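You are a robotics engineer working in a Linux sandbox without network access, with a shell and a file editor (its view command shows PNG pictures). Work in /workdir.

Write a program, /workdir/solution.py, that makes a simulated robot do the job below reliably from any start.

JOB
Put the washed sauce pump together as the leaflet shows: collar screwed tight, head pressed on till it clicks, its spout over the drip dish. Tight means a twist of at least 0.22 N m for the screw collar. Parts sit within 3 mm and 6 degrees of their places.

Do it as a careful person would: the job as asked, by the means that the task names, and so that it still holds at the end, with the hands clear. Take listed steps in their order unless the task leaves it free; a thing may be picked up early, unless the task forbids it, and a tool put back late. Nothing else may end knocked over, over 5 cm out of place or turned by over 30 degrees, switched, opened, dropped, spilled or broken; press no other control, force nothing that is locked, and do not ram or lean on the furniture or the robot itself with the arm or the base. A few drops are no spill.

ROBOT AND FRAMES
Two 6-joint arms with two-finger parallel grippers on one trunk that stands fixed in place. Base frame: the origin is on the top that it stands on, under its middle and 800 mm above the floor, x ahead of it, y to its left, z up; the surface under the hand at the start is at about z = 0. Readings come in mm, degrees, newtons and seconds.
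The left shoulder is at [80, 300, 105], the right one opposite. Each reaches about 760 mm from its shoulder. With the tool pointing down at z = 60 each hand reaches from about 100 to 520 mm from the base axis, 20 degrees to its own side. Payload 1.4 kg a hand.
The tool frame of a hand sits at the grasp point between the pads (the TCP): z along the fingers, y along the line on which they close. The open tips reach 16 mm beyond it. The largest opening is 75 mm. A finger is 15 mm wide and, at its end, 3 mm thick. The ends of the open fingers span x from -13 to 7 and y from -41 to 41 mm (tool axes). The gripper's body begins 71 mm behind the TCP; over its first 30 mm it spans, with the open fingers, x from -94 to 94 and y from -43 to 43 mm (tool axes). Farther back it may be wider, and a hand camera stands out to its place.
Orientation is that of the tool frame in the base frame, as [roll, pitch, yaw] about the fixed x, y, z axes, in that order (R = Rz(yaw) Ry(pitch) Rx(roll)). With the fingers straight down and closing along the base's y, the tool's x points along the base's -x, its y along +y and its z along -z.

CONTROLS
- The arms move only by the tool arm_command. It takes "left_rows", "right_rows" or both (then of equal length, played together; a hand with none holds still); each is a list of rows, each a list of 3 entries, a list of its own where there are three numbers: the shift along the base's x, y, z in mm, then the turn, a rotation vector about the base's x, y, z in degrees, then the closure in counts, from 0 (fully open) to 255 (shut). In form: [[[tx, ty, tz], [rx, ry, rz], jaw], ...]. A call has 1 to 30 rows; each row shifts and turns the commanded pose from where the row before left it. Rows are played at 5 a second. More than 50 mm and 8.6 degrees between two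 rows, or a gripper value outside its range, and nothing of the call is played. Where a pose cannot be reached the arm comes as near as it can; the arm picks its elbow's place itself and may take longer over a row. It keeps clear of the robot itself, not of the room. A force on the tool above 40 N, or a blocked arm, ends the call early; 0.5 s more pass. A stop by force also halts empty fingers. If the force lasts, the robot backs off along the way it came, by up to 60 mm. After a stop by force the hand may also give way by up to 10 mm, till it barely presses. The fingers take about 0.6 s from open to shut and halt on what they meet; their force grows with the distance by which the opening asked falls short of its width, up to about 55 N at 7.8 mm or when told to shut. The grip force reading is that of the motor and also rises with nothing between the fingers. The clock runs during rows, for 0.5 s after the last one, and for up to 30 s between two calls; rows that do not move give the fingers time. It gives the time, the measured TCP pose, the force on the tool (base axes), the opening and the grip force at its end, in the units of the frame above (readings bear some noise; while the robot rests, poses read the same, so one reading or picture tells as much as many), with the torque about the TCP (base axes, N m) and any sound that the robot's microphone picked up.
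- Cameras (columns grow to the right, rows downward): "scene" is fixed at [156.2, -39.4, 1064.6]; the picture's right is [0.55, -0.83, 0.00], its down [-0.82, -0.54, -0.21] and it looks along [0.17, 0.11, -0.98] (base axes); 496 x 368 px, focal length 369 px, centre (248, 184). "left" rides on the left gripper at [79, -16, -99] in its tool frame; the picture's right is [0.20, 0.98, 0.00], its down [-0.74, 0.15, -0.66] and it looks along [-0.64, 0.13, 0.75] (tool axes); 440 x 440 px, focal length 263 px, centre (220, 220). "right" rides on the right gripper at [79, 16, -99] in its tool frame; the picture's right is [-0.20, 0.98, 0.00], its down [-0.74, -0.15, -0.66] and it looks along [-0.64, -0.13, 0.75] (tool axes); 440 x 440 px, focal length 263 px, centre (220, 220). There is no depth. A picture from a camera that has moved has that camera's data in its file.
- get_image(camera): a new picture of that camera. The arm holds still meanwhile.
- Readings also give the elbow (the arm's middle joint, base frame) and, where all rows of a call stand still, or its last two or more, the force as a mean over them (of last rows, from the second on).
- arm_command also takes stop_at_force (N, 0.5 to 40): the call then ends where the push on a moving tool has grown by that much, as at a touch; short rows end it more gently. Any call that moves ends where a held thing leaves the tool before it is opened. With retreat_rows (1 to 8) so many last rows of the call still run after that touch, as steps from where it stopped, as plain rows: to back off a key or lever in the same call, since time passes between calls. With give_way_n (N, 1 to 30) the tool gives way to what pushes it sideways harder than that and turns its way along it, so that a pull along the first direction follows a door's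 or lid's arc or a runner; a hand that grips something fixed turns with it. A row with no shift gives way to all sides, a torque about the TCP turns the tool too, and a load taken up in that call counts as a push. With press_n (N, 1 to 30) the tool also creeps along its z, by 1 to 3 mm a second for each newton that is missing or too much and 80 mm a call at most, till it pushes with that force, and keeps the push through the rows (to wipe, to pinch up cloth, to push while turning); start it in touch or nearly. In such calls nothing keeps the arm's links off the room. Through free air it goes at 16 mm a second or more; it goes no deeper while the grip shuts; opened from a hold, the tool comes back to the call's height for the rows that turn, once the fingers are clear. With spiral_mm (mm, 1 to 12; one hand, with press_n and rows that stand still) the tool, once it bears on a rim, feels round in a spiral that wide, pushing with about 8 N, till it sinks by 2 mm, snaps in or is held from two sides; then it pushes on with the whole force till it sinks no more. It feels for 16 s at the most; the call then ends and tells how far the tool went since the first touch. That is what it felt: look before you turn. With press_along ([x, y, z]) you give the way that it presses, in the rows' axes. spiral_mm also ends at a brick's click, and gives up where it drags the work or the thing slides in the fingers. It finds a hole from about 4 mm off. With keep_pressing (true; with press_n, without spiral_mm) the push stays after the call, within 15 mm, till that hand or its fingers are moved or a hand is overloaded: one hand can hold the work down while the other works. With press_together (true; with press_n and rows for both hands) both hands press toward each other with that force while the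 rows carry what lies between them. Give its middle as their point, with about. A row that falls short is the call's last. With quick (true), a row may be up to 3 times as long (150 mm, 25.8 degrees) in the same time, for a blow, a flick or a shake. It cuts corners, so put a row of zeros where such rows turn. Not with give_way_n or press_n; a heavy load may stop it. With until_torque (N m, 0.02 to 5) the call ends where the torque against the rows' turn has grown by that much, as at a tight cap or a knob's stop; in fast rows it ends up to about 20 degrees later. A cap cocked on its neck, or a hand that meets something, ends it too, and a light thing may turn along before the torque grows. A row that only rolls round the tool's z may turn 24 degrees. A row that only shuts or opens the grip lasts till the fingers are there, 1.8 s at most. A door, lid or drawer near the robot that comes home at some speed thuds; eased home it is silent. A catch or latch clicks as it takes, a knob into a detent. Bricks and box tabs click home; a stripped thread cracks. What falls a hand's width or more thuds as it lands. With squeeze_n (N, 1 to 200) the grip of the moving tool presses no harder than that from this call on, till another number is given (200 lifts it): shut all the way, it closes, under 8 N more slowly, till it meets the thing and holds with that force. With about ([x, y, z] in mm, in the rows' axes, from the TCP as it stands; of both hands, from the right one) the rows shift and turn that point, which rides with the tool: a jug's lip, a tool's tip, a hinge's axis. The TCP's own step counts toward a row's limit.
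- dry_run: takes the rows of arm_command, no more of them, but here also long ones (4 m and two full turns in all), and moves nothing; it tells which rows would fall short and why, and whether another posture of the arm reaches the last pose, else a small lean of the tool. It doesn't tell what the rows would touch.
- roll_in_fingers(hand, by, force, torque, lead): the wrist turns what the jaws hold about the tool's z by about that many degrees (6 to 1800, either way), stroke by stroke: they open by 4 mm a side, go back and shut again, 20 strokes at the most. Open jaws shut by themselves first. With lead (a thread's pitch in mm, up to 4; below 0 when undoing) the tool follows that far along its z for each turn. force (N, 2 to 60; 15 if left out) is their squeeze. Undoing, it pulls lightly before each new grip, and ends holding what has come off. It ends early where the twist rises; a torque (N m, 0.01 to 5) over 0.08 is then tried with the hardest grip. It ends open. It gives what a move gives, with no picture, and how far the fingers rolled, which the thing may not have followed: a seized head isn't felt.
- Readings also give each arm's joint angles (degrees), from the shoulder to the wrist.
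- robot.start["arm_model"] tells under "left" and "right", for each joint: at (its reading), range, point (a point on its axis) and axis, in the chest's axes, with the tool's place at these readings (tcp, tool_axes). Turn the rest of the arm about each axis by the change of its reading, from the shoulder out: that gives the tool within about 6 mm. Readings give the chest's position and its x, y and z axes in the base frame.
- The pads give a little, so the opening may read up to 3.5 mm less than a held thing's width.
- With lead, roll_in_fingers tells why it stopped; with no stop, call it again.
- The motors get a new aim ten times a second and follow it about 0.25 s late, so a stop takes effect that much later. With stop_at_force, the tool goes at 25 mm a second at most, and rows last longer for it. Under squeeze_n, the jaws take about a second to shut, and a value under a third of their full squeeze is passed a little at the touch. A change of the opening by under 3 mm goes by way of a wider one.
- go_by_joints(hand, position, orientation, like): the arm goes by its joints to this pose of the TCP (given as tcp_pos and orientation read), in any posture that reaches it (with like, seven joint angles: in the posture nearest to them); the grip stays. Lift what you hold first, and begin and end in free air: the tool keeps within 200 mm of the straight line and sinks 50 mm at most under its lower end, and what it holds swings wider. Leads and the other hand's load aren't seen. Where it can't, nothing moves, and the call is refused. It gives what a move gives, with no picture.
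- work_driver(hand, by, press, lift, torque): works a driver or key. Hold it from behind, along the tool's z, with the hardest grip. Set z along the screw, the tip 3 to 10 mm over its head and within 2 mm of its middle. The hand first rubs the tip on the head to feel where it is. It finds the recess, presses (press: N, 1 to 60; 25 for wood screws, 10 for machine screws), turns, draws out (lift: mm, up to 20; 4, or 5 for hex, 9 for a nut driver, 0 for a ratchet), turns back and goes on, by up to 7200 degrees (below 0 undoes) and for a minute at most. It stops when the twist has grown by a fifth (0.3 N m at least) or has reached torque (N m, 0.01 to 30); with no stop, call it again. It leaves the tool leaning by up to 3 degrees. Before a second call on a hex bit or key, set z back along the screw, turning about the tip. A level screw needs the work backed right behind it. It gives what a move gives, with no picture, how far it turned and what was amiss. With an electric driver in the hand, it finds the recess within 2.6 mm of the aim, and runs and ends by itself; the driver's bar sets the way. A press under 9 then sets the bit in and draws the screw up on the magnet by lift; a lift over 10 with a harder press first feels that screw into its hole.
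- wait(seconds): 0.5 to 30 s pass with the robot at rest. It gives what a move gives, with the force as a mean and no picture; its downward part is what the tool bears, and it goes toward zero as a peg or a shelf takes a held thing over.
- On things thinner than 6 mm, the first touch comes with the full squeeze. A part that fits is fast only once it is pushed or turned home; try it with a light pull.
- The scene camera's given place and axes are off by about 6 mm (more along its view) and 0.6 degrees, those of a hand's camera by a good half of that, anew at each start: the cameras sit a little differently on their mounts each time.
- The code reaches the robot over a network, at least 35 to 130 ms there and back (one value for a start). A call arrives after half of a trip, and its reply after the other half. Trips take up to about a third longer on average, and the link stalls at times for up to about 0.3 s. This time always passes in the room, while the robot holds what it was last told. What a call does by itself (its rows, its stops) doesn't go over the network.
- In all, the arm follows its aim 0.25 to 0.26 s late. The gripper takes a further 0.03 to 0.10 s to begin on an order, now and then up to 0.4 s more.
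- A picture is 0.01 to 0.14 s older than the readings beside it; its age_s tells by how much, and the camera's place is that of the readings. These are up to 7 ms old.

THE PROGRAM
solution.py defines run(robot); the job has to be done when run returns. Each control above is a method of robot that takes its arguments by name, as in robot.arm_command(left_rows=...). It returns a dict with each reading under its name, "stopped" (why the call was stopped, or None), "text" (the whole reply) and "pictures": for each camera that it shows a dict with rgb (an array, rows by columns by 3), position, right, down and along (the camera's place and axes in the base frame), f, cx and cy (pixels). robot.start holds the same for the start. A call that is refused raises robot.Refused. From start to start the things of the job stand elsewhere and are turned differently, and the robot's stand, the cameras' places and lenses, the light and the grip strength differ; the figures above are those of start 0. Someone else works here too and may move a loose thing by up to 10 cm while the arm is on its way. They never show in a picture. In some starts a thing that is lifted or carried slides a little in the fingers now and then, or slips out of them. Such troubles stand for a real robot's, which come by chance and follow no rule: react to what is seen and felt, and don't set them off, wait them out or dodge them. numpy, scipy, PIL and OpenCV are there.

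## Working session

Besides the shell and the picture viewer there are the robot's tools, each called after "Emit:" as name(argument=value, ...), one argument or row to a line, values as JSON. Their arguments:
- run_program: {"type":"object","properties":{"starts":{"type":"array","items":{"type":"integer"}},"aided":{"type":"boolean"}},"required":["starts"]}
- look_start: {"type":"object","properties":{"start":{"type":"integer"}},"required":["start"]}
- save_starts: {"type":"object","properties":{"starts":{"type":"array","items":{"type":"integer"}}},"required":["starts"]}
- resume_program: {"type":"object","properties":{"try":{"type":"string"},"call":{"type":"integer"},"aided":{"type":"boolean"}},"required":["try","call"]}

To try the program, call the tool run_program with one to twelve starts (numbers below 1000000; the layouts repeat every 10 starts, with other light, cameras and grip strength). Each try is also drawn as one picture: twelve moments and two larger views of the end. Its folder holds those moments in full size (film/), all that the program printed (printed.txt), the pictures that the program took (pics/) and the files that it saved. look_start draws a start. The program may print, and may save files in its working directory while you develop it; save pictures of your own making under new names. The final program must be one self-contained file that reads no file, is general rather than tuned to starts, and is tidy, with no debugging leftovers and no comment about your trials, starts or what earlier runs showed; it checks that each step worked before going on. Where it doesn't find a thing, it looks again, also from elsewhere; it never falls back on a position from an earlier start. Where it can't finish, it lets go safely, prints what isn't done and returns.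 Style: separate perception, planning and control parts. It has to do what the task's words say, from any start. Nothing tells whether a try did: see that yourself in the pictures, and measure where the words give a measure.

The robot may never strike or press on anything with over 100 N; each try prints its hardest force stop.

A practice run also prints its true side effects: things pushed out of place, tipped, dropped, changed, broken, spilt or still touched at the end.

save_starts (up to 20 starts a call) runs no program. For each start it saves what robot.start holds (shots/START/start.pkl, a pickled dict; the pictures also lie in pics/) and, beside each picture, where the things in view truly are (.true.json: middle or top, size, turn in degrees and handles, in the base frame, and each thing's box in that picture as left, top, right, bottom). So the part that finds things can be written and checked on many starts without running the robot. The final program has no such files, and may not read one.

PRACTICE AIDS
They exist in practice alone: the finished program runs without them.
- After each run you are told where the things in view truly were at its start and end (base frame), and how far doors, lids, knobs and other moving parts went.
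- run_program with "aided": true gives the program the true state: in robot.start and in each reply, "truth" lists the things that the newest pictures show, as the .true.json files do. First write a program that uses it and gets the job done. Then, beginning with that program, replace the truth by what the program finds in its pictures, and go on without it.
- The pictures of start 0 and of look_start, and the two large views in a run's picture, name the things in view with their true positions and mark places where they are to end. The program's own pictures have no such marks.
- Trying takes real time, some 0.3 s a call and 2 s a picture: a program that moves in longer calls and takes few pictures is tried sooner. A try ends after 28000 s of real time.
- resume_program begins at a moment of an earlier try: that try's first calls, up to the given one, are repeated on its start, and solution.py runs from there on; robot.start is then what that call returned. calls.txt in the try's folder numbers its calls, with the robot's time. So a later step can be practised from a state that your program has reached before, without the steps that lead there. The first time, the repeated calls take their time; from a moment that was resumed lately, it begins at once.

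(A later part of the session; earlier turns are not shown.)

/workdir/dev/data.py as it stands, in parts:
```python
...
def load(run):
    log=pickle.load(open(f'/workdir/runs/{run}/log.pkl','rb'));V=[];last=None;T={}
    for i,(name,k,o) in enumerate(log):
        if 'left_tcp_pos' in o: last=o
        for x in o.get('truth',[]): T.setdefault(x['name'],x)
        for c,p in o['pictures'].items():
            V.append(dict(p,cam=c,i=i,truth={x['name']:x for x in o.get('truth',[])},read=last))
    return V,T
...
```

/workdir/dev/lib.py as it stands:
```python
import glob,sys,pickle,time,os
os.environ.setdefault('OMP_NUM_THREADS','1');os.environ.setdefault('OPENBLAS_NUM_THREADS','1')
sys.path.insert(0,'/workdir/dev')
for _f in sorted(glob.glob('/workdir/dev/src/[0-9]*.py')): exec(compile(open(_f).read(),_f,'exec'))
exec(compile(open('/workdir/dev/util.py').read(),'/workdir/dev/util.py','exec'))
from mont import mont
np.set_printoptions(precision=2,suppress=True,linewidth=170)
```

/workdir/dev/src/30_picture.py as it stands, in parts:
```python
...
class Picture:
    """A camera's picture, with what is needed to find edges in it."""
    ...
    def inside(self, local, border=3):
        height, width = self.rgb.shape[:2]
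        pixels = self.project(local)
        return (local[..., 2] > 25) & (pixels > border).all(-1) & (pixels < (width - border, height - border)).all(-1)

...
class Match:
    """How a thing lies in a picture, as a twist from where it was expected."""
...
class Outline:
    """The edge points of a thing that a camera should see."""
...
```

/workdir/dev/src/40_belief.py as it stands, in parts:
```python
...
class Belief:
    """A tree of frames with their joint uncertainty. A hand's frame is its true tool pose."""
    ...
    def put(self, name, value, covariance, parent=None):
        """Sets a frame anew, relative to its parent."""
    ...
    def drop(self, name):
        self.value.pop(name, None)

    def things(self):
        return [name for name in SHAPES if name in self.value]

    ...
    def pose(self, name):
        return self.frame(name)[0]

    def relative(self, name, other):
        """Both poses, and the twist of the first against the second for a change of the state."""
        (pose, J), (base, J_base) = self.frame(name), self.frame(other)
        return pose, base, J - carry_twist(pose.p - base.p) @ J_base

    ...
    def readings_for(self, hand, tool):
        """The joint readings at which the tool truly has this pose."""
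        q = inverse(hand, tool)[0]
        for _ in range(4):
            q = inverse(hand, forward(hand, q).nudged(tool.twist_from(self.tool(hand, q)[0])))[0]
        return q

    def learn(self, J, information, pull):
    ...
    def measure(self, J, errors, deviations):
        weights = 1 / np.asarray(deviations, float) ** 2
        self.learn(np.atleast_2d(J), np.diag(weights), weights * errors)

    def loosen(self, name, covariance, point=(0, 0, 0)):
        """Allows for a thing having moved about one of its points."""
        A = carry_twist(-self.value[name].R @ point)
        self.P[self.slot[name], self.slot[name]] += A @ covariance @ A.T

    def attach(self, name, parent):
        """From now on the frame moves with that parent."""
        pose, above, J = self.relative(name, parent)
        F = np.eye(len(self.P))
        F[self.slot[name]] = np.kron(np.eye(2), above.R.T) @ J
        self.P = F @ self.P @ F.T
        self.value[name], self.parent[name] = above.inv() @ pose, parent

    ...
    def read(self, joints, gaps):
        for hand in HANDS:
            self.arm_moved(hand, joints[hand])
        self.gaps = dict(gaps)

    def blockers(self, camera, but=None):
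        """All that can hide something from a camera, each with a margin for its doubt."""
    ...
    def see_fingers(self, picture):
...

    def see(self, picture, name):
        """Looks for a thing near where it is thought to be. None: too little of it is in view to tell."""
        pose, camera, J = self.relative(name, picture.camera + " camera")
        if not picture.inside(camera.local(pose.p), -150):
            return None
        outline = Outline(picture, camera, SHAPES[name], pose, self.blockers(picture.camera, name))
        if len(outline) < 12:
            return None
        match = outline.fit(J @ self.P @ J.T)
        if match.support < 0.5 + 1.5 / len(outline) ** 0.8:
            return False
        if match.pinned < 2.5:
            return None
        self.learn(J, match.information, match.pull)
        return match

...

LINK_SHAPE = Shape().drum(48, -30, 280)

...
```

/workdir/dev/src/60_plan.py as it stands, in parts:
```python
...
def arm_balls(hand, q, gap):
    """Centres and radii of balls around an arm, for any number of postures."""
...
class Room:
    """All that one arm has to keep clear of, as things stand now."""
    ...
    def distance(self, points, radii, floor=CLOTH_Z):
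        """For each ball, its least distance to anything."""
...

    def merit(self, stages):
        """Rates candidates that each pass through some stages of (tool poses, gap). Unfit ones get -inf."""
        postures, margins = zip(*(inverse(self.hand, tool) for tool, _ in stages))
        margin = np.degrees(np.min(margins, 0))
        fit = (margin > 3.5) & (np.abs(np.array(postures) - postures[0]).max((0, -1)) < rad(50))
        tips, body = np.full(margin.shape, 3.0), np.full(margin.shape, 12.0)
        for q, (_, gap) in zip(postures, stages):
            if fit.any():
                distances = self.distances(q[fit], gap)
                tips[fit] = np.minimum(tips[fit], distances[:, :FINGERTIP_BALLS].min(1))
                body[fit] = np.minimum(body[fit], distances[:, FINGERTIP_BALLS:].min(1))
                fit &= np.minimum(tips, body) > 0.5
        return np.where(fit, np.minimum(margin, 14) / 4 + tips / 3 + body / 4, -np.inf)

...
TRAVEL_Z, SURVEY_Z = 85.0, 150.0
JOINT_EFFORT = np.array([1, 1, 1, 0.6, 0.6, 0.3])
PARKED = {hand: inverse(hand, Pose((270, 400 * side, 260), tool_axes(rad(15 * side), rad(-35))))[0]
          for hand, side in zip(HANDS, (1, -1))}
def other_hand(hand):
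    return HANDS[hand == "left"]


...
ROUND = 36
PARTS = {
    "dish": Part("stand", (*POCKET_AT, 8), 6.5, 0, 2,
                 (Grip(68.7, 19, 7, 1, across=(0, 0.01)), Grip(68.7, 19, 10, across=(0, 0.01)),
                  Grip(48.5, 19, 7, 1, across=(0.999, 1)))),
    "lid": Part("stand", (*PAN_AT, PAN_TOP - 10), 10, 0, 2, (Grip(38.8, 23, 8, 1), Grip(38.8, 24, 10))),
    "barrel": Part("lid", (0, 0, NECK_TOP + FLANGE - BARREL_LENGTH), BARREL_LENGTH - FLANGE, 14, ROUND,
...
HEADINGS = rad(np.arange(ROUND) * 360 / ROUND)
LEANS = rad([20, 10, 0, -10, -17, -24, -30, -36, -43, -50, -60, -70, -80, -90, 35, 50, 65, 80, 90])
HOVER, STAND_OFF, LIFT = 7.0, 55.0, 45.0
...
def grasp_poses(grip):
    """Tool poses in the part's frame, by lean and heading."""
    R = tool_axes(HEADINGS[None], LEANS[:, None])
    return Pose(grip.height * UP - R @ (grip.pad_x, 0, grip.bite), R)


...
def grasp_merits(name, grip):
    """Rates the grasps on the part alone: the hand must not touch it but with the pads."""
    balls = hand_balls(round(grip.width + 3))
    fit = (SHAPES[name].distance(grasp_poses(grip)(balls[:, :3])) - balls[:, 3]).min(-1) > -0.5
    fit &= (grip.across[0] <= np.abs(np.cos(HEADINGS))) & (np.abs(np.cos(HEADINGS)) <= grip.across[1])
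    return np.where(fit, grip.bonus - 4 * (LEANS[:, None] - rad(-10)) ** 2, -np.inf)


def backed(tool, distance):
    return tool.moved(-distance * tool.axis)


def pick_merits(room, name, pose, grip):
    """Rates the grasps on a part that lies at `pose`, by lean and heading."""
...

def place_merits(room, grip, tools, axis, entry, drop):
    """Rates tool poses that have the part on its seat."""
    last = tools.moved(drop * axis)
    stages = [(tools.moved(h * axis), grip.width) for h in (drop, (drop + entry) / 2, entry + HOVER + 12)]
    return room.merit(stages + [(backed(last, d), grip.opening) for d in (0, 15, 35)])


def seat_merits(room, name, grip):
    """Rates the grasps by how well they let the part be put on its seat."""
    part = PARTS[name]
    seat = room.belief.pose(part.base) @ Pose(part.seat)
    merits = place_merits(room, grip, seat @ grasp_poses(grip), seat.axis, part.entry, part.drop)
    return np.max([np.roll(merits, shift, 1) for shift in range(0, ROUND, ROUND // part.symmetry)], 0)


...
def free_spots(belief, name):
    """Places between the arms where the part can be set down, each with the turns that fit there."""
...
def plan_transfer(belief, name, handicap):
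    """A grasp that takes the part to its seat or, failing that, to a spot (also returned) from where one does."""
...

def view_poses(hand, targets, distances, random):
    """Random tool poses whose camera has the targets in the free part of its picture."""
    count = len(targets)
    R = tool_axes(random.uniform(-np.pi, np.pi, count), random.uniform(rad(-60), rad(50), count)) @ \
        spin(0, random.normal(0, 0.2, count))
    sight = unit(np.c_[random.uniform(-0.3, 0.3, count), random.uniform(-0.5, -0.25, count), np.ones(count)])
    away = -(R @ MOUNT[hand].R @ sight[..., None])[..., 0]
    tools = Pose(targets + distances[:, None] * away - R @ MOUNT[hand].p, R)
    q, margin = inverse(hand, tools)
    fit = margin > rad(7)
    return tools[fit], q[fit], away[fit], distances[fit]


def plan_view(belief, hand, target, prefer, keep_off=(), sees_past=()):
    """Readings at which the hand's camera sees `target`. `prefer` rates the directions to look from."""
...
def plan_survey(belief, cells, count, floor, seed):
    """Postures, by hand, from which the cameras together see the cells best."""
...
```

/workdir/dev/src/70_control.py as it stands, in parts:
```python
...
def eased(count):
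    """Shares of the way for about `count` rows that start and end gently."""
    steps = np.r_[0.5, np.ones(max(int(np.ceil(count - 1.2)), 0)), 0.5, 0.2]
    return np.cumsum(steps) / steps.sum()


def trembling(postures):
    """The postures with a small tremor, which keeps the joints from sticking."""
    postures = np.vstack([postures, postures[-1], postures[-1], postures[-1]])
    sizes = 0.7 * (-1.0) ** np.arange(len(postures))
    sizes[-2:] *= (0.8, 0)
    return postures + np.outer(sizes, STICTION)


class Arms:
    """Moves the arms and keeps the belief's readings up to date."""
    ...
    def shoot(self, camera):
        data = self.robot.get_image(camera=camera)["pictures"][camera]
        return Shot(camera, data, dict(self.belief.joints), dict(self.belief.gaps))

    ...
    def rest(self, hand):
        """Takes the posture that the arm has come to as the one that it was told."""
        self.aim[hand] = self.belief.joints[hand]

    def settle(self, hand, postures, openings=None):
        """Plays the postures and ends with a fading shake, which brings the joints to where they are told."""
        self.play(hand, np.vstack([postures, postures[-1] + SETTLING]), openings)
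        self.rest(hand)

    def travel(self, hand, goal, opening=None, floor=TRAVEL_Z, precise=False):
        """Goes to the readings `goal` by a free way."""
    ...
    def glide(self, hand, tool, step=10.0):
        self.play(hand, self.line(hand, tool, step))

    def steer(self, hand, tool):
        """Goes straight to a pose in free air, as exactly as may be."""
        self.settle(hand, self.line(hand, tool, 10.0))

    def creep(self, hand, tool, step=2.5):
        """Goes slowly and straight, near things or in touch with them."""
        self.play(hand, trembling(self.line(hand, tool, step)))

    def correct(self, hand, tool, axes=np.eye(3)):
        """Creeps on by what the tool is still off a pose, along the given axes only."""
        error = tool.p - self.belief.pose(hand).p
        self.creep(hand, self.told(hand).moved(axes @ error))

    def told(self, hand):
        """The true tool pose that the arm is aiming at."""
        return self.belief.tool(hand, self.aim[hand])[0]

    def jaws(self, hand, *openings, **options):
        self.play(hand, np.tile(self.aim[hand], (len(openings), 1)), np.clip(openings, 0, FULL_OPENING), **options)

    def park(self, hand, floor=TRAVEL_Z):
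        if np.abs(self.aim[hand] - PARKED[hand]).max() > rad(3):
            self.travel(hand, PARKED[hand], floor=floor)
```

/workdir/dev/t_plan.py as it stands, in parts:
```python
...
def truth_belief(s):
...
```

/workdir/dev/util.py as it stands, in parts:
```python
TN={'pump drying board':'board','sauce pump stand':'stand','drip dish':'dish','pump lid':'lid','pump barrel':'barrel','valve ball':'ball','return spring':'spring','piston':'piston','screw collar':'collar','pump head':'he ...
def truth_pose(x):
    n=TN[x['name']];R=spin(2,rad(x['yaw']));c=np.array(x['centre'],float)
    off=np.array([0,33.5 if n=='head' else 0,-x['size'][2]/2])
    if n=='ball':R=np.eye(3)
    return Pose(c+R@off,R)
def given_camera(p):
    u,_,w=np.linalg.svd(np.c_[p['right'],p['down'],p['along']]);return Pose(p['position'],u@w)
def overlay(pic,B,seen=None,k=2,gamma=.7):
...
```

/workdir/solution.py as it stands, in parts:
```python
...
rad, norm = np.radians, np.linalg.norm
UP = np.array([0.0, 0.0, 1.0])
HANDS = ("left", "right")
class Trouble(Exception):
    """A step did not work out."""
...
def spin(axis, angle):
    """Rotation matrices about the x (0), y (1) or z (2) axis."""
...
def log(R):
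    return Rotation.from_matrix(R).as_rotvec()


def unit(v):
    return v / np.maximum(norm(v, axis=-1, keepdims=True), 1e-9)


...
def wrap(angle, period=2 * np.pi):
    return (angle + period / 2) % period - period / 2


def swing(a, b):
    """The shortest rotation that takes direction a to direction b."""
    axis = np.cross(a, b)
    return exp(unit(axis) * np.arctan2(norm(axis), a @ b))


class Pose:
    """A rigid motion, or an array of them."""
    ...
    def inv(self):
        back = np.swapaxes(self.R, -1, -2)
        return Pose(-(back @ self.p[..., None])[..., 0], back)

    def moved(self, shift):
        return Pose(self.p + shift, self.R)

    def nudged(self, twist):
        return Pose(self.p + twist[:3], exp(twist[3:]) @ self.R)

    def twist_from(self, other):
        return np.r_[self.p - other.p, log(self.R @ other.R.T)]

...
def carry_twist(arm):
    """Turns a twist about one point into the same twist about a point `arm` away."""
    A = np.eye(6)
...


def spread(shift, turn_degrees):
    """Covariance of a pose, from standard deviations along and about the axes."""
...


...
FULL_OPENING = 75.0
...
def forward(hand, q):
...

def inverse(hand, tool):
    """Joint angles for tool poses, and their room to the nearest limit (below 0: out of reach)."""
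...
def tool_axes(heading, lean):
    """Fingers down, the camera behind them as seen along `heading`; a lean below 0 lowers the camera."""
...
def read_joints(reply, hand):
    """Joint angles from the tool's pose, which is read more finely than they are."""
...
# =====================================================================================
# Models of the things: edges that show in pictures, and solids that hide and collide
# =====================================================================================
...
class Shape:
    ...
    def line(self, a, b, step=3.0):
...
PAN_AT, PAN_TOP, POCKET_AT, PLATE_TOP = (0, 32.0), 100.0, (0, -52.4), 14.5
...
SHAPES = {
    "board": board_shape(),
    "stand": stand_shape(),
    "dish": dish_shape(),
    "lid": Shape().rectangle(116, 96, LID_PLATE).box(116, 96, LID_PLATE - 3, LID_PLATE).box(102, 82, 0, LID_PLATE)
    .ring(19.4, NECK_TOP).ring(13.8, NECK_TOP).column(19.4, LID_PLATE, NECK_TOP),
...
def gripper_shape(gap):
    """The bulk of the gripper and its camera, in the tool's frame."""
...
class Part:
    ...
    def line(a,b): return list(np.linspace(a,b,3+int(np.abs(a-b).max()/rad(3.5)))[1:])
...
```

```bash
cd /workdir/dev; python3 - <<'E'
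p='src/40_belief.py';s=open(p).read()
a=s.index("    def see(self, picture, name)");b=s.index("LINK_SHAPE = ")
s=s[:a]+'''    def see(self, picture, name, upset=None):
        """Looks for a thing near where it is thought to be, or as far off as an `upset` may have put it.

        Gives the match, False if the thing is not there, and None if too little of it is in view to tell.
        """
        shape, (pose, camera, J) = SHAPES[name], self.relative(name, picture.camera + " camera")
        if not picture.inside(camera.local(pose(shape.middle)), -150):
            return None
        outline = Outline(picture, camera, shape, pose, self.blockers(picture.camera, name))
        if len(outline) < 12:
            return None
        match = outline.fit(J @ self.P @ J.T)
        if upset is not None and match.support < 0.85:
            upset_belief = copy.deepcopy(self)
            upset_belief.loosen(name, *upset)
            rival = outline.fit(J @ upset_belief.P @ J.T)
            if rival.support > max(match.support + 0.12, 0.62 + 1.5 / len(outline) ** 0.8) and rival.pinned > 2.5:
                match, self.P = rival, upset_belief.P
        if match.support < 0.5 + 1.5 / len(outline) ** 0.8:
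            return False
        if match.pinned < 2.5:
            return None
        self.learn(J, match.information, match.pull)
        return match

    def look(self, picture, upsets=None):
        """Updates from a picture: the big things first, the ones that may have been upset last."""
        upsets = upsets or {}
        def order(name):
            return name not in ("board", "stand", "lid"), name in upsets, -SHAPES[name].extent
        return {name: self.see(picture, name, upsets.get(name)) for name in sorted(self.things(), key=order)}


'''+s[b:]
open(p,'w').write(s)
E
cat > src/80_job.py <<'E'


# =====================================================================================
# The job
# =====================================================================================

class Lost(Trouble):
    """A thing is not where it was thought to be."""

    def __init__(self, name):
        super().__init__(f"the {name} is not where it was")
        self.name = name


@dataclass
class Hold:
    """A part in a hand, on its way to a seat in the frame of `base` (None: the table)."""
    belief: Belief
    name: str
    hand: str
    grip: Grip
    base: str = None
    seat: Pose = None

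    def seat_pose(self):
        return self.belief.pose(self.base) @ self.seat

    def tool_at(self, height):
        """The tool pose that has the part so far above its seat."""
        return self.seat_pose() @ Pose(height * UP) @ self.belief.value[self.name].inv()

    def offset(self):
        return self.seat_pose().inv() @ self.belief.pose(self.name)

    def upsets(self):
        """How the part may have slid between the pads, and how the stand may have been pushed."""
        return {self.name: (spread((3, 0.3, 3), (1, 6, 1)), self.grip.height * UP), **STAND_UPSET}


STAND_UPSET = {"stand": (spread((4, 4, 0.7), (0.7, 0.7, 3)), (0, 0, 0))}


class Job:
    def __init__(self, robot):
        self.robot = robot
        scene = robot.start["pictures"]["scene"]
        axes = Rotation.from_matrix(np.c_[scene["right"], scene["down"], scene["along"]]).as_matrix()
        self.belief = Belief({hand: read_joints(robot.start, hand) for hand in HANDS}, Pose(scene["position"], axes))
        self.arms = Arms(robot, self.belief)

    def look(self, camera, upsets=None):
        return self.belief.look(Picture(camera, self.arms.shoot(camera).data), upsets)

    def sweep(self, cells, count, floor, seed=0):
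        """Takes pictures of the cells from above."""
        shots = []
        for hand, postures in plan_survey(self.belief, cells, count, floor, seed).items():
            if postures:
                self.arms.park(other_hand(hand), floor)
            while postures:
                postures.sort(key=lambda q: -norm((q - self.belief.joints[hand]) * JOINT_EFFORT))
                self.arms.travel(hand, postures.pop(), FULL_OPENING, floor)
                shots.append(self.arms.shoot(hand))
                self.belief.look(Picture(hand, shots[-1].data))
        return shots

    def survey(self):
        belief, start = self.belief, self.robot.start["pictures"]
        for hand in HANDS:
            belief.see_fingers(Picture(hand, start[hand]))
        for hand in HANDS:
            self.arms.glide(hand, belief.pose(hand).moved(50 * UP), 25)
            self.arms.play(hand, self.arms.aim[hand] + np.outer(eased(8), PARKED[hand] - self.arms.aim[hand]))
        shots = [self.arms.shoot("scene")]
        self.find_stand_and_board(shots[0])
        board = belief.pose("board").p
        cells = np.array([(board[0] + x, board[1] + y, 60) for x in range(-130, 211, 20) for y in range(-300, 261, 20)])
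        shots += self.sweep(cells, 12, SURVEY_Z)
        self.find_parts(shots)

    # ---------------------------------------------------------------------- picking

    def pick(self, name, grasp):
        belief, arms, hand, grip = self.belief, self.arms, grasp.hand, grasp.grip
        upsets = {name: (spread((4, 4, 0.5), (0.5, 0.5, 4)), SHAPES[name].middle)}
        arms.park(other_hand(hand))
        arms.travel(hand, belief.readings_for(hand, backed(belief.pose(name) @ grasp.tool, STAND_OFF)), grip.opening)
        belief.loosen(name, spread((0.7, 0.7, 0.3), 0.3), SHAPES[name].middle)
        seen = self.look(hand, upsets)[name]
        arms.steer(hand, backed(belief.pose(name) @ grasp.tool, 22))
        if not self.look(hand, upsets)[name] and not seen:
            raise Lost(name)
        tool = belief.pose(name) @ grasp.tool
        arms.creep(hand, tool, 5)
        for _ in range(2):
            if norm(tool.p - belief.pose(hand).p) > 1.3:
                arms.correct(hand, tool)
        arms.jaws(hand, grip.width + 6, grip.width, grip.width - 6, 0, 0)
        if not grip.width - 5 < belief.gaps[hand] < grip.width + 2.5:
            arms.jaws(hand, grip.opening)
            arms.glide(hand, backed(arms.told(hand), STAND_OFF))
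            raise Lost(name)
        self.clasp(name, hand, grip)
        hold = Hold(belief, name, hand, grip)
        arms.play(hand, np.vstack([trembling(arms.line(hand, arms.told(hand).moved(LIFT * UP), 8))]))
        self.watch(hold, hand)
        return hold

    def clasp(self, name, hand, grip):
        """The pads have centred the part between them and, if its sides are flat, squared it up."""
        belief, point = self.belief, grip.height * UP
        belief.attach(name, hand)
        belief.loosen(name, spread((0.6, 3, 0.4), (3, 1, 3) if grip.flat else 1), point)
        held, J = belief.value[name], np.zeros((6, len(belief.P)))
        J[:, belief.slot[name]] = carry_twist(held.R @ point)
        belief.measure(J[1], -held(point)[1], [0.35])
        squared = [2] * grip.flat + [int(grip.across[1] < 0.1)] * (name == "dish")
        for axis in squared:
            direction = belief.value[name].R[:, axis]
            belief.measure(np.cross(direction, (0, 1, 0)) @ J[3:], -direction[1], [rad(0.7)])

    def watch(self, hold, *cameras):
        """Looks at the held part anew."""
        self.belief.loosen(hold.name, spread((0.3, 0.1, 0.3), (0.2, 0.5, 0.2)), hold.grip.height * UP)
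        return [self.look(camera, hold.upsets()) for camera in cameras]

    # ---------------------------------------------------------------------- placing

    def bring(self, hold, base, seat, entry, drop, symmetry):
        """Carries the part to above its seat, turned the way that suits the arm best."""
        belief, hand = self.belief, hold.hand
        seats = seat @ Pose(np.zeros((symmetry, 3)), spin(2, HEADINGS[::ROUND // symmetry]))
        tools = belief.pose(base) @ seats @ belief.value[hold.name].inv()
        merits = place_merits(Room(belief, hand, [hold.name], other_arm=False), hold.grip, tools,
                              (belief.pose(base) @ seat).axis, entry, drop, strict=False)
        hold.base, hold.seat = base, seats[merits.argmax()]
        if not np.isfinite(merits.max()):
            raise Trouble(f"the {hold.name} cannot be put in place as it is held")
        self.arms.travel(hand, belief.readings_for(hand, hold.tool_at(entry + HOVER + 12)))

    def post_observer(self, hold, entry, drop):
        """Sets the other hand's camera to look at the seat from the side. Gives the cameras that can see it."""
        belief, hand, other = self.belief, hold.hand, other_hand(hold.hand)
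        target = hold.seat_pose()(max(entry, drop) * UP + (0, 0, 5))
        own = unit((belief.pose(hand + " camera").p - target)[:2])
        tools = [hold.tool_at(entry + HOVER + 12), hold.tool_at(drop), backed(hold.tool_at(drop), 35)]
        def prefer(away):
            return -2.5 * np.abs(unit(away[:, :2]) @ own) - 3 * np.abs(away[:, 2] - 0.45)
        view = plan_view(belief, other, target, prefer,
                         [arm_balls(hand, inverse(hand, tool)[0], FULL_OPENING) for tool in tools],
                         [(shape, at) for shape, at, _ in belief.blockers(other, hold.name)
                          if shape.distance(at.local(target)) > 3 and shape is not gripper_shape(75)])
        if view is None:
            return hand, "scene"
        self.arms.travel(other, view)
        return hand, other

    def align(self, hold, height, cameras):
        """Holds the part right above its seat."""
        for turn in range(5):
            self.arms.steer(hold.hand, hold.tool_at(height))
            if turn == 0:
                self.watch(hold, *cameras)
            offset = hold.offset()
            if norm(offset.p[:2]) < 0.7 and norm(log(offset.R)) < rad(1.2):
                return

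    def sink(self, hold, height, enough, step=2.5):
        """Lowers the part toward `height`; tells whether it got down to `enough`."""
        axis = hold.seat_pose().axis
        self.arms.creep(hold.hand, hold.tool_at(height), step)
        for _ in range(2):
            if hold.offset().p[2] > enough:
                self.arms.correct(hold.hand, hold.tool_at(height).moved(-axis), np.eye(3) - 0.7 * np.outer(axis, axis))
        return hold.offset().p[2] <= enough

    def circle(self, hold, height, enough):
        """Feels for the opening in widening circles, bearing lightly on its rim."""
        arms, seat = self.arms, hold.seat_pose()
        for radius in (2.5, 4, 5.5):
            q = inverse(hold.hand, forward(hold.hand, self.belief.readings_for(hold.hand, hold.tool_at(height))).moved(
                radius * spin(2, np.linspace(0, 2 * np.pi, 11))[:, :, 0] @ seat.R.T))[0]
            arms.play(hold.hand, np.vstack([q, q[:-1].mean(0)]))
            if hold.offset().p[2] <= enough:
                return True
        return False

    def enter(self, hold, entry, drop, cameras):
        """Gets the part past the rim that it meets at `entry`."""
        for attempt in range(4):
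            self.align(hold, entry + HOVER, cameras)
            depth = max(entry - 8, drop - 2)
            if self.sink(hold, depth, entry - 4) or (attempt and self.circle(hold, depth - 2, entry - 4)):
                return
            self.watch(hold, *cameras)
            self.belief.loosen(hold.base, spread(0.4, 0.2))
            self.arms.creep(hold.hand, hold.tool_at(entry + HOVER), 5)
        raise Trouble(f"the {hold.name} does not go in")

    def release(self, hold, parent):
        belief, arms, hand = self.belief, self.arms, hold.hand
        belief.attach(hold.name, parent)
        arms.jaws(hand, *np.minimum(hold.grip.width + np.array([-3, 1, 5, 10, 22, 22]), FULL_OPENING))
        arms.creep(hand, backed(belief.pose(hand), 35), 8)

    def insert(self, hold):
        belief, arms, name, part = self.belief, self.arms, hold.name, PARTS[hold.name]
        self.bring(hold, part.base, Pose(part.seat), part.entry, part.drop, part.symmetry)
        belief.loosen("stand", spread(0.3, 0.15))
        cameras = self.post_observer(hold, part.entry, part.drop)
        self.watch(hold, *cameras)
        if part.drop > part.entry:
            self.align(hold, part.drop + HOVER, cameras)
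            self.sink(hold, part.drop, part.drop + 2)
        else:
            self.enter(hold, part.entry, part.drop, cameras)
            if part.drop:
                self.sink(hold, part.drop, part.drop + 3, 4)
            else:
                self.sink(hold, -7, 2, 3)
        self.watch(hold, *cameras)
        if name == "head":
            self.press_head(hold, cameras)
        self.release(hold, part.base)
        if name in ("ball", "spring"):
            belief.drop(name)
        else:
            if part.drop:
                belief.put(name, hold.seat, spread((0.5, 0.5, 4), (1, 1, 0)), part.base)
            belief.loosen(name, spread((0.7, 0.7, 1.5), (1, 1, 1)), SHAPES[name].middle)
        belief.loosen("stand", spread(0.5, 0.3))
        for camera in cameras:
            self.look(camera, {name: (spread((1, 1, 8), 2), SHAPES[name].middle), **STAND_UPSET})

    def set_down(self, hold, spot):
        self.bring(hold, None, spot, 6, 0, ROUND if PARTS[hold.name].symmetry == ROUND else 1)
        self.align(hold, HOVER + 3, [hold.hand])
        self.sink(hold, -2, 1)
        self.release(hold, None)
        self.belief.loosen(hold.name, spread((1.5, 1.5, 1), (2, 2, 3)), SHAPES[hold.name].middle)
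        self.look(hold.hand)

    def fit(self, name):
        for _ in range(4):
            grasp, spot = plan_transfer(self.belief, name, 0)
            hold = self.pick(name, grasp)
            if spot is None:
                return self.insert(hold)
            self.set_down(hold, spot)

    # ---------------------------------------------------------------------- collar and head

    def screw_collar(self):
        belief, arms, grip = self.belief, self.arms, PARTS["collar"].grips[0]
        hand, lean, first, last = plan_strokes(belief, grip)
        def tool(heading, sunk=0.0):
            axis = belief.pose("lid") @ Pose((0, 0, belief.value["collar"].p[2] - sunk))
            R = tool_axes(heading, lean)
            return axis @ Pose(grip.height * UP - R @ (grip.pad_x, 0, grip.bite), R)
        def arc(a, b, sunk=0.0):
            return np.array([belief.readings_for(hand, tool(a + t * (b - a), sunk))
                             for t in eased(abs(b - a) / rad(7.5))])
        arms.park(other_hand(hand))
        arms.travel(hand, belief.readings_for(hand, backed(tool(first), 35)), FULL_OPENING)
        arms.steer(hand, tool(first))
        for stroke in range(int(rad(1500) / (first - last))):
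            arms.jaws(hand, grip.width + 6, 0, 0)
            arms.play(hand, belief.readings_for(hand, tool(first, 6))[None])
            try:
                arms.play(hand, arc(first, last, 6), until_torque=self.torque)
                tight = False
            except Stopped:
                tight = True
            belief.loosen("stand", spread(0.5, (0.2, 0.2, 1)))
            belief.loosen("collar", spread((0.3, 0.3, 1), (0.5, 0.5, 0)))
            self.look(hand, {"stand": (spread((6, 6, 0.5), (0.5, 0.5, 15)), (*PAN_AT, 0))})
            arms.jaws(hand, grip.width, FULL_OPENING, FULL_OPENING)
            if tight:
                self.torque += 0.15
                if self.torque > 0.7:
                    break
            local = belief.pose("lid").R.T @ belief.pose(hand).R[:, 1]
            now = last + wrap(np.arctan2(-local[0], local[1]) - last)
            arms.settle(hand, arc(now, first))
        arms.creep(hand, backed(belief.pose(hand), 35), 8)

    torque = 0.3

    def press_head(self, hold, cameras):
        for force in (8, 16, 25):
            try:
                self.arms.play(hold.hand, np.tile(self.arms.aim[hold.hand], (15, 1)), press_n=force,
                               press_along=(-hold.seat_pose().axis).tolist())
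            except Stopped:
                pass
            self.arms.rest(hold.hand)
            self.watch(hold, *cameras)
            if "click" in self.arms.reply["text"]:
                break
        self.arms.creep(hold.hand, hold.tool_at(0), 3)

    def run(self):
        self.survey()
        for name in PARTS:
            self.fit(name)
            if name == "collar":
                self.screw_collar()
        for hand in HANDS:
            self.arms.park(hand)


def run(robot):
    try:
        Job(robot).run()
    except Trouble as trouble:
        print("Not done:", trouble)
E
python3 - <<'E'
p='src/60_plan.py';s=open(p).read()
s=s.replace('''    def merit(self, stages):
        """Rates candidates that each pass through some stages of (tool poses, gap). Unfit ones get -inf."""''','''    def merit(self, stages, strict=True):
        """Rates candidates that each pass through some stages of (tool poses, gap). Unfit ones get -inf."""''').replace("fit = (margin > 3.5) &","fit = (margin > (4 if strict else 0)) &").replace("np.minimum(tips, body) > 0.5","np.minimum(tips, body) > (0.5 if strict else -4)")
s=s.replace("def place_merits(room, grip, tools, axis, entry, drop):","def place_merits(room, grip, tools, axis, entry, drop, strict=True):").replace("for d in (0, 15, 35)])","for d in (0, 15, 35)], strict)")
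s=s.replace('''def view_poses(''','''def plan_strokes(belief, grip):
    """Hand, lean and the first and last heading (in the lid's frame) of the longest stroke round the collar."""
    tools = belief.pose("lid") @ Pose(belief.value["collar"].p) @ grasp_poses(grip)
    best = (0,)
    for hand in HANDS:
        merits = Room(belief, hand, ["collar"], other_arm=False).merit(
            [(tools, FULL_OPENING), (tools.moved(-4 * UP), FULL_OPENING), (backed(tools, 35), FULL_OPENING)])
        q = inverse(hand, tools)[0]
        fit = (merits > 3) & (np.abs(q - np.roll(q, 1, 1)).max(-1) < rad(25))
        for i, j in np.argwhere(fit):
            steps = np.roll(fit[i], -j)[:15].cumprod().sum() - 1
            best = max(best, (steps - 6 * abs(LEANS[i]), hand, LEANS[i], HEADINGS[j] + HEADINGS[steps], HEADINGS[j]))
    if len(best) == 1:
        raise Trouble("neither hand can turn the collar")
    return best[1:]


def view_poses(''')
open(p,'w').write(s)
E
cat > wrap.py <<'E'


# ---- development wrapper ----
import os, pickle, time, traceback
class Tape:
    def __init__(s, robot):
        s.r, s.start, s.Refused, s.n, s.truth = robot, robot.start, robot.Refused, 0, {}
        s.f = open('tape.pkl', 'wb'); os.makedirs('raw', exist_ok=True); s.t = 0; s.keep('start', {}, robot.start)
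    def keep(s, name, k, o):
        for x in o.get('truth', []): s.truth[x['name']] = x
        s.t = o.get('t', s.t); lean = dict(o, pictures={})
        for c, p in o['pictures'].items():
            cv2.imwrite('raw/%03d_%s.png' % (s.n, c), p['rgb'][..., ::-1]); lean['pictures'][c] = {a: b for a, b in p.items() if a != 'rgb'}
        pickle.dump((name, k, lean), s.f); s.f.flush()
    def __getattr__(s, name):
        def call(**k):
            s.n += 1; o = getattr(s.r, name)(**k); s.keep(name, k, o); return o
        return call
class Dev:
    depth = 0; out = None; job = None
def say(*a):
    print('%3d %4.0f ' % (Dev.job.robot.n, Dev.job.robot.t) + ' ' * Dev.depth + ' '.join(str(x) for x in a), file=Dev.out, flush=True)
def fmt(v, d=1): return '(' + ' '.join('%.*f' % (d, x) for x in np.ravel(v)) + ')'
def pfmt(p): return fmt(p.p) + fmt(np.degrees(log(swing(UP, p.axis)))[:2]) + '%.0f' % np.degrees(p.yaw)
def brief(x):
    if isinstance(x, Hold): return x.name + ('' if x.seat is None or Dev.job.belief.parent[x.name] not in HANDS else '@' + pfmt(x.offset()))
    if isinstance(x, Grasp): return '%s m%.1f w%.0f b%.0f lean%.0f' % (x.hand, x.merit, x.grip.width, x.grip.bite, np.degrees(np.arctan2(x.tool.R[2, 0], -x.tool.R[2, 2])))
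    if isinstance(x, Pose): return pfmt(x)
    if isinstance(x, (float, np.floating)): return '%.2f' % x
    if isinstance(x, (str, int, bool, np.bool_, type(None))): return str(x)
    if isinstance(x, tuple): return '[' + ','.join(brief(y) for y in x) + ']'
    return '.'
def trace(owner, name):
    f = getattr(owner, name) if owner else globals()[name]
    def g(*a, **k):
        say(name, *[brief(x) for x in a[1:]]); Dev.depth += 1; t = time.process_time()
        try: r = f(*a, **k)
        except Exception as e: say('!!', type(e).__name__, e); raise
        finally: Dev.depth -= 1
        if r is not None and brief(r) != '.' or any(isinstance(x, Hold) for x in a): say('->', name, brief(r), *[brief(x) for x in a if isinstance(x, Hold)], '' if owner else '%.1fs' % (time.process_time() - t))
        return r
    setattr(owner, name, g) if owner else globals().__setitem__(name, g)
def instrument():
    for n, f in list(vars(Job).items()):
        if callable(f) and n not in ('__init__', 'look', 'watch', 'run', 'clasp'): trace(Job, n)
    for n in ('plan_transfer', 'plan_strokes'): trace(None, n)
    look0, play0 = Belief.look, Arms.play
    def look(B, pic, upsets=None):
        if B is not Dev.job.belief: return look0(B, pic, upsets)
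        before = {n: B.value[n] for n in B.things()}; seen = look0(B, pic, upsets); n = Dev.job.robot.n
        mv = {k: B.value[k].twist_from(v) for k, v in before.items()}
        say('look', pic.camera[0], ' '.join(k[:4] + (':%.2f/%d' % (m.support, m.count) if m else ':NO') + ('~' + fmt(np.r_[mv[k][:3], np.degrees(norm(mv[k][3:]))]) if m and (norm(mv[k][:3]) > 1 or norm(mv[k][3:]) > .02) else '') for k, m in seen.items() if m is not None))
        if hasattr(pic, 'rgb'):
            cv2.imwrite('ov/%03d_%s.jpg' % (n, pic.camera), overlay(pic, B, seen), [1, 82])
            pickle.dump({k: v for k, v in vars(B).items() if k != 'P'} | {'value': {k: (v.p, v.R) if isinstance(v, Pose) else v for k, v in B.value.items()}, 'seen': {k: m and (m.support, m.count) for k, m in seen.items()}}, open('ov/%03d_%s.pkl' % (n, pic.camera), 'wb'))
        return seen
    def play(A, hand, postures, openings=None, **k):
        try: play0(A, hand, postures, openings, **k)
        finally:
            r = A.reply; e = forward(hand, A.belief.joints[hand]).twist_from(forward(hand, postures[-1])); snd = r.get('sound') or r.get('sounds') or r.get('heard') or ''
            say('.', hand[0], len(postures), 'at', fmt(A.belief.pose(hand).p), 'lag', fmt(e[:3]), fmt(np.degrees(e[3:])), 'F', fmt(r[hand + '_wrist_force']), 'T', fmt(r[hand + '_wrist_torque'], 2), 'gap', r[hand + '_finger_gap'], r[hand + '_finger_force'], k or '', r['stopped'] or '', snd, *[w for w in ('click', 'thud', 'crack') if w in r['text']])
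    Belief.look, Arms.play = look, play
def truth_state():
    B = Dev.job.belief
    for x in Dev.job.robot.truth.values():
        n = TN.get(x['name'])
        if n and n in B.value and 'size' in x:
            c = B.pose(n)((0, -33.5 if n == 'head' else 0, x['size'][2] / 2))
            say('  truth', n, x['centre'], x['yaw'], x['tilt'], 'belief off', fmt(c - x['centre']), 'rel', pfmt(B.value[n]))
        elif n: say('  truth', n, x['centre'], x.get('yaw'), x.get('tilt'))
def aided_init():
    def prior(x):
        n = TN[x['name']]; t = x['tilt']
        return spread((1, 1, .1), (.02, .02, 1)) if n == 'board' else spread((1.5, 1.5, .4 + min(t, 2)), (.2 + min(t, 8), .2 + min(t, 8), 2 * (PARTS[n].symmetry < 9 if n in PARTS else 1)))
    def big(job, shot):
        for x in job.robot.truth.values():
            if TN.get(x['name']) in ('board', 'stand'): job.belief.put(TN[x['name']], truth_pose(x), prior(x))
        job.belief.look(Picture('scene', shot.data))
    def parts(job, shots):
        B = job.belief; now = dict(B.joints), dict(B.gaps)
        for x in job.robot.truth.values():
            n = TN.get(x['name'])
            if n in PARTS:
                p = truth_pose(x); c = p(SHAPES[n].middle); C = prior(x)
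                if x['tilt'] > 45:
                    best = []
                    for a in HEADINGS:
                        R = spin(2, a) @ spin(1, rad(x['tilt'])); q = Pose(c - R @ SHAPES[n].middle, R); sc = 0
                        for s in shots[1:]:
                            cam = B.tool(s.camera, s.joints[s.camera])[0] @ B.value[s.camera + ' camera']
                            if norm(cam.p - c) < 330:
                                o = Outline(Picture(s.camera, s.data), cam, SHAPES[n], q, [])
                                if len(o) > 30: sc += max(o.fit(spread(3, 4)).support - .5, 0)
                        best.append((sc, a, q))
                    p = max(best, key=lambda b: b[0])[2]; C = spread(2, 5)
                B.put(n, p, C * 0); B.loosen(n, C, SHAPES[n].middle * (x['tilt'] > 0))
        for s in shots[1:]: B.read(s.joints, s.gaps); B.look(Picture(s.camera, s.data))
        B.read(*now); truth_state()
    Job.find_stand_and_board, Job.find_parts = big, parts
def dev_run(robot):
    os.makedirs('ov', exist_ok=True); Dev.out = open('trace.txt', 'w'); tape = Tape(robot)
    if AIDED_INIT: aided_init()
    instrument(); init0, fit0 = Job.__init__, Job.fit
    def init(job, r): Dev.job = job; init0(job, r)
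    def fit(job, name):
        fit0(job, name); truth_state()
    Job.__init__, Job.fit = init, fit
    try: real_run(tape)
    except Exception: say(traceback.format_exc()); print(traceback.format_exc()[-300:])
    truth_state(); say('END cpu', time.process_time())
real_run, run = run, dev_run
E
cat > build.sh <<'E'
cd /workdir/dev
if [ "$1" = final ]; then cat src/[0-9]*.py > ../solution.py
else (cat src/[0-9]*.py util.py; echo "AIDED_INIT=${1:-0}"; cat wrap.py $2) > ../solution.py; fi
E
cat > fake.py <<'E'
"""Kinematic stand-in: perfect arms, every look succeeds. Catches crashes and planning dead ends."""
import sys,os
os.environ['OPENBLAS_NUM_THREADS']='1'
s=int(sys.argv[1]);os.makedirs(f'/tmp/fake{s}',exist_ok=True);os.chdir(f'/tmp/fake{s}')
exec(compile(open('/workdir/solution.py').read(),'/workdir/solution.py','exec'))
import glob,json
d=pickle.load(open(f'/workdir/shots/{s}/start.pkl','rb'));T={}
for f in glob.glob(f'/workdir/shots/{s}/pics/*.true.json')+glob.glob(f'/workdir/shots/{(s+10)%20}/pics/*.true.json'):
    for x in json.load(open(f))['things']:T.setdefault(x['name'],x)
T.setdefault('valve ball',dict(name='valve ball',centre=[317,-47,55],size=[14,14,14],yaw=0,tilt=0))
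d['truth']=list(T.values())
class Fake:
    Refused=RuntimeError;start=d
    def __init__(s): s.r=dict(d,pictures={},truth=[]);s.c={h:forward(h,read_joints(d,h)) for h in HANDS};s.pics=0
    def get_image(s,camera): s.pics+=1;return dict(pictures={camera:d['pictures'][camera]})
    def arm_command(s,**k):
        s.r=dict(s.r)
        for h in HANDS:
            rows=k.get(h+'_rows',[]);assert len(rows)<=30
            for t,w,j in rows:
                assert norm(t)<=50 and norm(w)<=8.6 and 0<=j<=255 and isinstance(j,int),(t,w,j)
                s.c[h]=s.c[h].nudged(np.r_[t,rad(w)]);assert inverse(h,s.c[h])[1]>-.06,('limit',np.degrees(inverse(h,s.c[h])[0]));s.r['t']+=.2
                g=75*(1-j/255);B=Dev.job.belief
                for n in PARTS:
                    for gr in PARTS[n].grips:
                        if n in B.value and norm(B.pose(n)(gr.height*UP)-B.pose(h)((gr.pad_x,0,gr.bite)))<5 and (n!='dish' or abs(B.pose(n).R[:,int(gr.width<60)]@B.pose(h).R[:,1])>.8): g=max(g,gr.width-1)
                s.r[h+'_finger_gap']=round(g,1)
            s.r[h+'_tcp_pos']=s.c[h].p.tolist();s.r[h+'_orientation']=Rotation.from_matrix(s.c[h].R).as_euler('xyz',degrees=True).tolist()
        s.r['t']+=.6;return s.r
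Outline.fit=lambda o,C:Match(np.zeros(6),np.eye(6)*1e-3,np.zeros(6),.9,10,len(o))
overlay=lambda *a:np.zeros((4,4,3),np.uint8);cv2.imwrite=lambda *a:0
r=Fake();run(r);print(s,'t',round(r.r['t']),'pics',r.pics,'calls',Dev.job.robot.n,'cpu',round(time.process_time()))
E
sh build.sh 1; time python3 fake.py 3; grep -v -e ' \. ' -e look -e truth /tmp/fake3/trace.txt | cut -c1-170 | head -70
```

```text
Not done: the left hand cannot reach there
3 t 0 pics 0 calls 0 cpu 0
  0    0 survey
  0    0  !! Trouble the left hand cannot reach there
  0    0 END cpu 0.380181951
real	0m0.525s
user	0m0.363s
sys	0m0.070s
```

```bash
cd /workdir/dev; python3 - <<'E'
p='src/80_job.py';s=open(p).read()
s=s.replace('''            self.arms.glide(hand, belief.pose(hand).moved(50 * UP), 25)
            self.arms.play(hand, self.arms.aim[hand] + np.outer(eased(8), PARKED[hand] - self.arms.aim[hand]))
''','''            self.arms.rise(hand)
''')
open(p,'w').write(s)
p='src/70_control.py';s=open(p).read()
s+='''
    def rise(self, hand):
        """Leaves the start pose upward, before anything is known of what lies around."""
        tool = forward(hand, self.aim[hand])
        high = inverse(hand, Pose(tool.p + 90 * UP, tool.R @ spin(1, rad(-20))))[0]
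        self.play(hand, np.vstack([a + np.outer(eased(6), b - a)
                                   for a, b in ((self.aim[hand], high), (high, PARKED[hand]))]))
'''
open(p,'w').write(s)
E
sh build.sh 1; time python3 fake.py 3; grep -v -e ' \. ' -e look -e truth /tmp/fake3/trace.txt | cut -c1-150 | head -70
```

```text
Not done: neither hand can take the dish to its place
3 t 56 pics 13 calls 29 cpu 2
  0    0 survey
  3    8  find_stand_and_board .
 29   56  find_parts .
 29   56 fit dish
 29   56  plan_transfer dish 0
 29   56   !! Trouble neither hand can take the dish to its place
 29   56  !! Trouble neither hand can take the dish to its place
 29   56 END cpu 2.406313575
real	0m2.484s
user	0m2.300s
sys	0m0.163s
```

```bash
cd /workdir/dev; cat > t.py <<'E'
from t_plan import *
for s in range(10):
    B,T=truth_belief(s);n='dish';print(s,B.pose('stand').p,np.degrees(B.pose('stand').yaw).round(),'dish',B.pose(n).p,np.degrees(B.pose(n).yaw).round(),len(free_spots(B,n)))
    for h in HANDS:
        room=Room(B,h,[n],False)
        for g in PARTS[n].grips:
            a=pick_merits(room,n,B.pose(n),g);z=seat_merits(room,n,g)+grasp_merits(n,g)
            print('  ',h[0],g.width,g.bite,'pick',np.degrees(LEANS[np.isfinite(a).any(1)]).round(),'seat',np.degrees(LEANS[np.isfinite(z).any(1)]).round())
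E
python3 t.py
```

```text
0 [ 314. -145.   47.] -97.0 dish [284. 197.  54.] 83.0 8
   l 68.7 7 pick [  0. -10. -17. -24. -30. -36. -43. -50.] seat [-24.]
   l 68.7 10 pick [  0. -10. -17. -24. -30. -36. -43. -50.] seat [-24. -30. -36.]
   l 48.5 7 pick [ 20.  10.   0. -10. -17. -24. -30. -36. -43.  35.  50.] seat []
   r 68.7 7 pick [] seat [-24.  35.  50.]
   r 68.7 10 pick [] seat [-24. -30. -36. -43. -50.  35.  50.]
   r 48.5 7 pick [-30. -36. -43.] seat []
1 [ 233. -108.   46.] 24.0 dish [202. 252.  54.] -89.0 8
   l 68.7 7 pick [  0. -10. -17. -24. -30. -36. -43.] seat []
   l 68.7 10 pick [  0. -10. -17. -24. -30. -36. -43.] seat []
   l 48.5 7 pick [  0. -10. -17.] seat []
   r 68.7 7 pick [] seat [ 20.  10.   0. -24.  35.  50.]
   r 68.7 10 pick [] seat [ 20.  10.   0. -24. -30. -36. -43.  35.  50.]
   r 48.5 7 pick [-36.] seat []
2 [ 340. -124.   48.] -128.0 dish [244. 276.  53.] 100.0 6
   l 68.7 7 pick [  0. -10. -17. -24. -30. -36. -43. -50.] seat [-24.]
   l 68.7 10 pick [  0. -10. -17. -24. -30. -36. -43. -50.] seat [-24. -30. -36. -43. -50.]
   l 48.5 7 pick [ 20.  10.   0. -10. -17. -24. -30.  35.] seat []
   r 68.7 7 pick [] seat [ 20.  10.   0. -24.  35.]
   r 68.7 10 pick [] seat [ 20.  10.   0. -24. -30. -36. -43. -50.  35.  50.]
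   r 48.5 7 pick [] seat []
3 [ 355. -119.   48.] -25.0 dish [269. 268.  54.] 73.0 3
   l 68.7 7 pick [  0. -10. -17. -24. -30. -36. -43. -50.] seat []
   l 68.7 10 pick [  0. -10. -17. -24. -30. -36. -43. -50.] seat []
   l 48.5 7 pick [ 20.  10.   0. -10. -17. -24. -30.  35.] seat []
   r 68.7 7 pick [] seat [-24.]
   r 68.7 10 pick [] seat [-24. -30. -36. -43. -50.]
   r 48.5 7 pick [-43. -50.] seat []
4 [ 313. -106.   48.] 174.0 dish [266. 186.  54.] -99.0 7
   l 68.7 7 pick [  0. -10. -17. -24. -30. -36. -43. -50.] seat [-24.]
   l 68.7 10 pick [  0. -10. -17. -24. -30. -36. -43. -50.] seat [-24. -30. -36. -43.]
   l 48.5 7 pick [ 20.  10.   0. -10. -17. -24. -30. -36. -43.  35.] seat []
   r 68.7 7 pick [] seat [0.]
   r 68.7 10 pick [] seat [0.]
   r 48.5 7 pick [-30. -36.] seat []
5 [ 325. -211.   46.] -27.0 dish [271. 264.  48.] 4.0 8
   l 68.7 7 pick [ 20.  10.   0. -10. -17. -24. -30. -36.  35.] seat []
   l 68.7 10 pick [ 20.  10.   0. -10. -17. -24. -30. -36.  35.] seat []
   l 48.5 7 pick [ 10.   0. -10. -17. -24. -30. -36. -43. -50.] seat []
   r 68.7 7 pick [] seat [ 20.  10. -24.  35.  50.]
   r 68.7 10 pick [] seat [ 20.  10. -24. -30. -36. -43. -50.  35.  50.]
   r 48.5 7 pick [] seat []
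6 [ 252. -130.   48.] -90.0 dish [199. 231.  52.] -12.0 4
   l 68.7 7 pick [ 20.  10.   0. -10. -17.] seat []
   l 68.7 10 pick [ 10.   0. -10. -17.] seat []
   l 48.5 7 pick [  0. -10. -17. -24. -30. -36. -43.] seat []
   r 68.7 7 pick [-30.] seat [ 20.  10. -24.  35.  50.]
   r 68.7 10 pick [-30.] seat [ 20.  10. -24. -30. -36. -43. -50.  35.  50.]
   r 48.5 7 pick [] seat []
7 [ 340. -168.   48.] -142.0 dish [244. 232.  51.] 8.0 5
   l 68.7 7 pick [ 20.  10.   0. -10. -17. -24. -30. -36. -43.  35.  50.] seat [-24.]
   l 68.7 10 pick [ 20.  10.   0. -10. -17. -24. -30. -36. -43.  35.  50.] seat [-24. -30.]
   l 48.5 7 pick [ 10.   0. -10. -17. -24. -30. -36. -43. -50.  50.] seat []
   r 68.7 7 pick [-36.] seat [ 20.  10.   0. -24.]
   r 68.7 10 pick [-36.] seat [ 20.  10.   0. -24. -30.]
   r 48.5 7 pick [] seat []
8 [ 255. -137.   48.] -88.0 dish [202. 150.  54.] -90.0 8
   l 68.7 7 pick [ 20.  10.   0. -10. -17. -24. -30. -36. -43. -50.  35.  50.] seat []
   l 68.7 10 pick [ 20.   0. -10. -17. -24. -30. -36. -43. -50.  35.  50.] seat []
   l 48.5 7 pick [ 10.   0. -10. -17. -24. -30. -36. -43.] seat []
   r 68.7 7 pick [] seat [ 20. -24.  35.  50.]
   r 68.7 10 pick [] seat [ 20. -24. -30. -36. -43. -50.  35.  50.]
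   r 48.5 7 pick [-17. -24. -30. -36. -43. -50.] seat []
9 [ 232. -123.   48.] -94.0 dish [205. 188.  54.] -91.0 6
   l 68.7 7 pick [  0. -10. -17. -24. -30. -36. -43. -50.  35.  50.] seat []
   l 68.7 10 pick [  0. -10. -17. -24. -30. -36. -43. -50.  35.  50.] seat []
   l 48.5 7 pick [ 20.  10.   0. -10. -17. -24. -30. -36. -43.  35.  50.] seat []
   r 68.7 7 pick [] seat [ 20.  10.   0. -24.  35.]
   r 68.7 10 pick [] seat [ 20.  10.   0. -24. -30. -36. -43. -50.  35.]
   r 48.5 7 pick [-24. -30. -36. -43.] seat []
```

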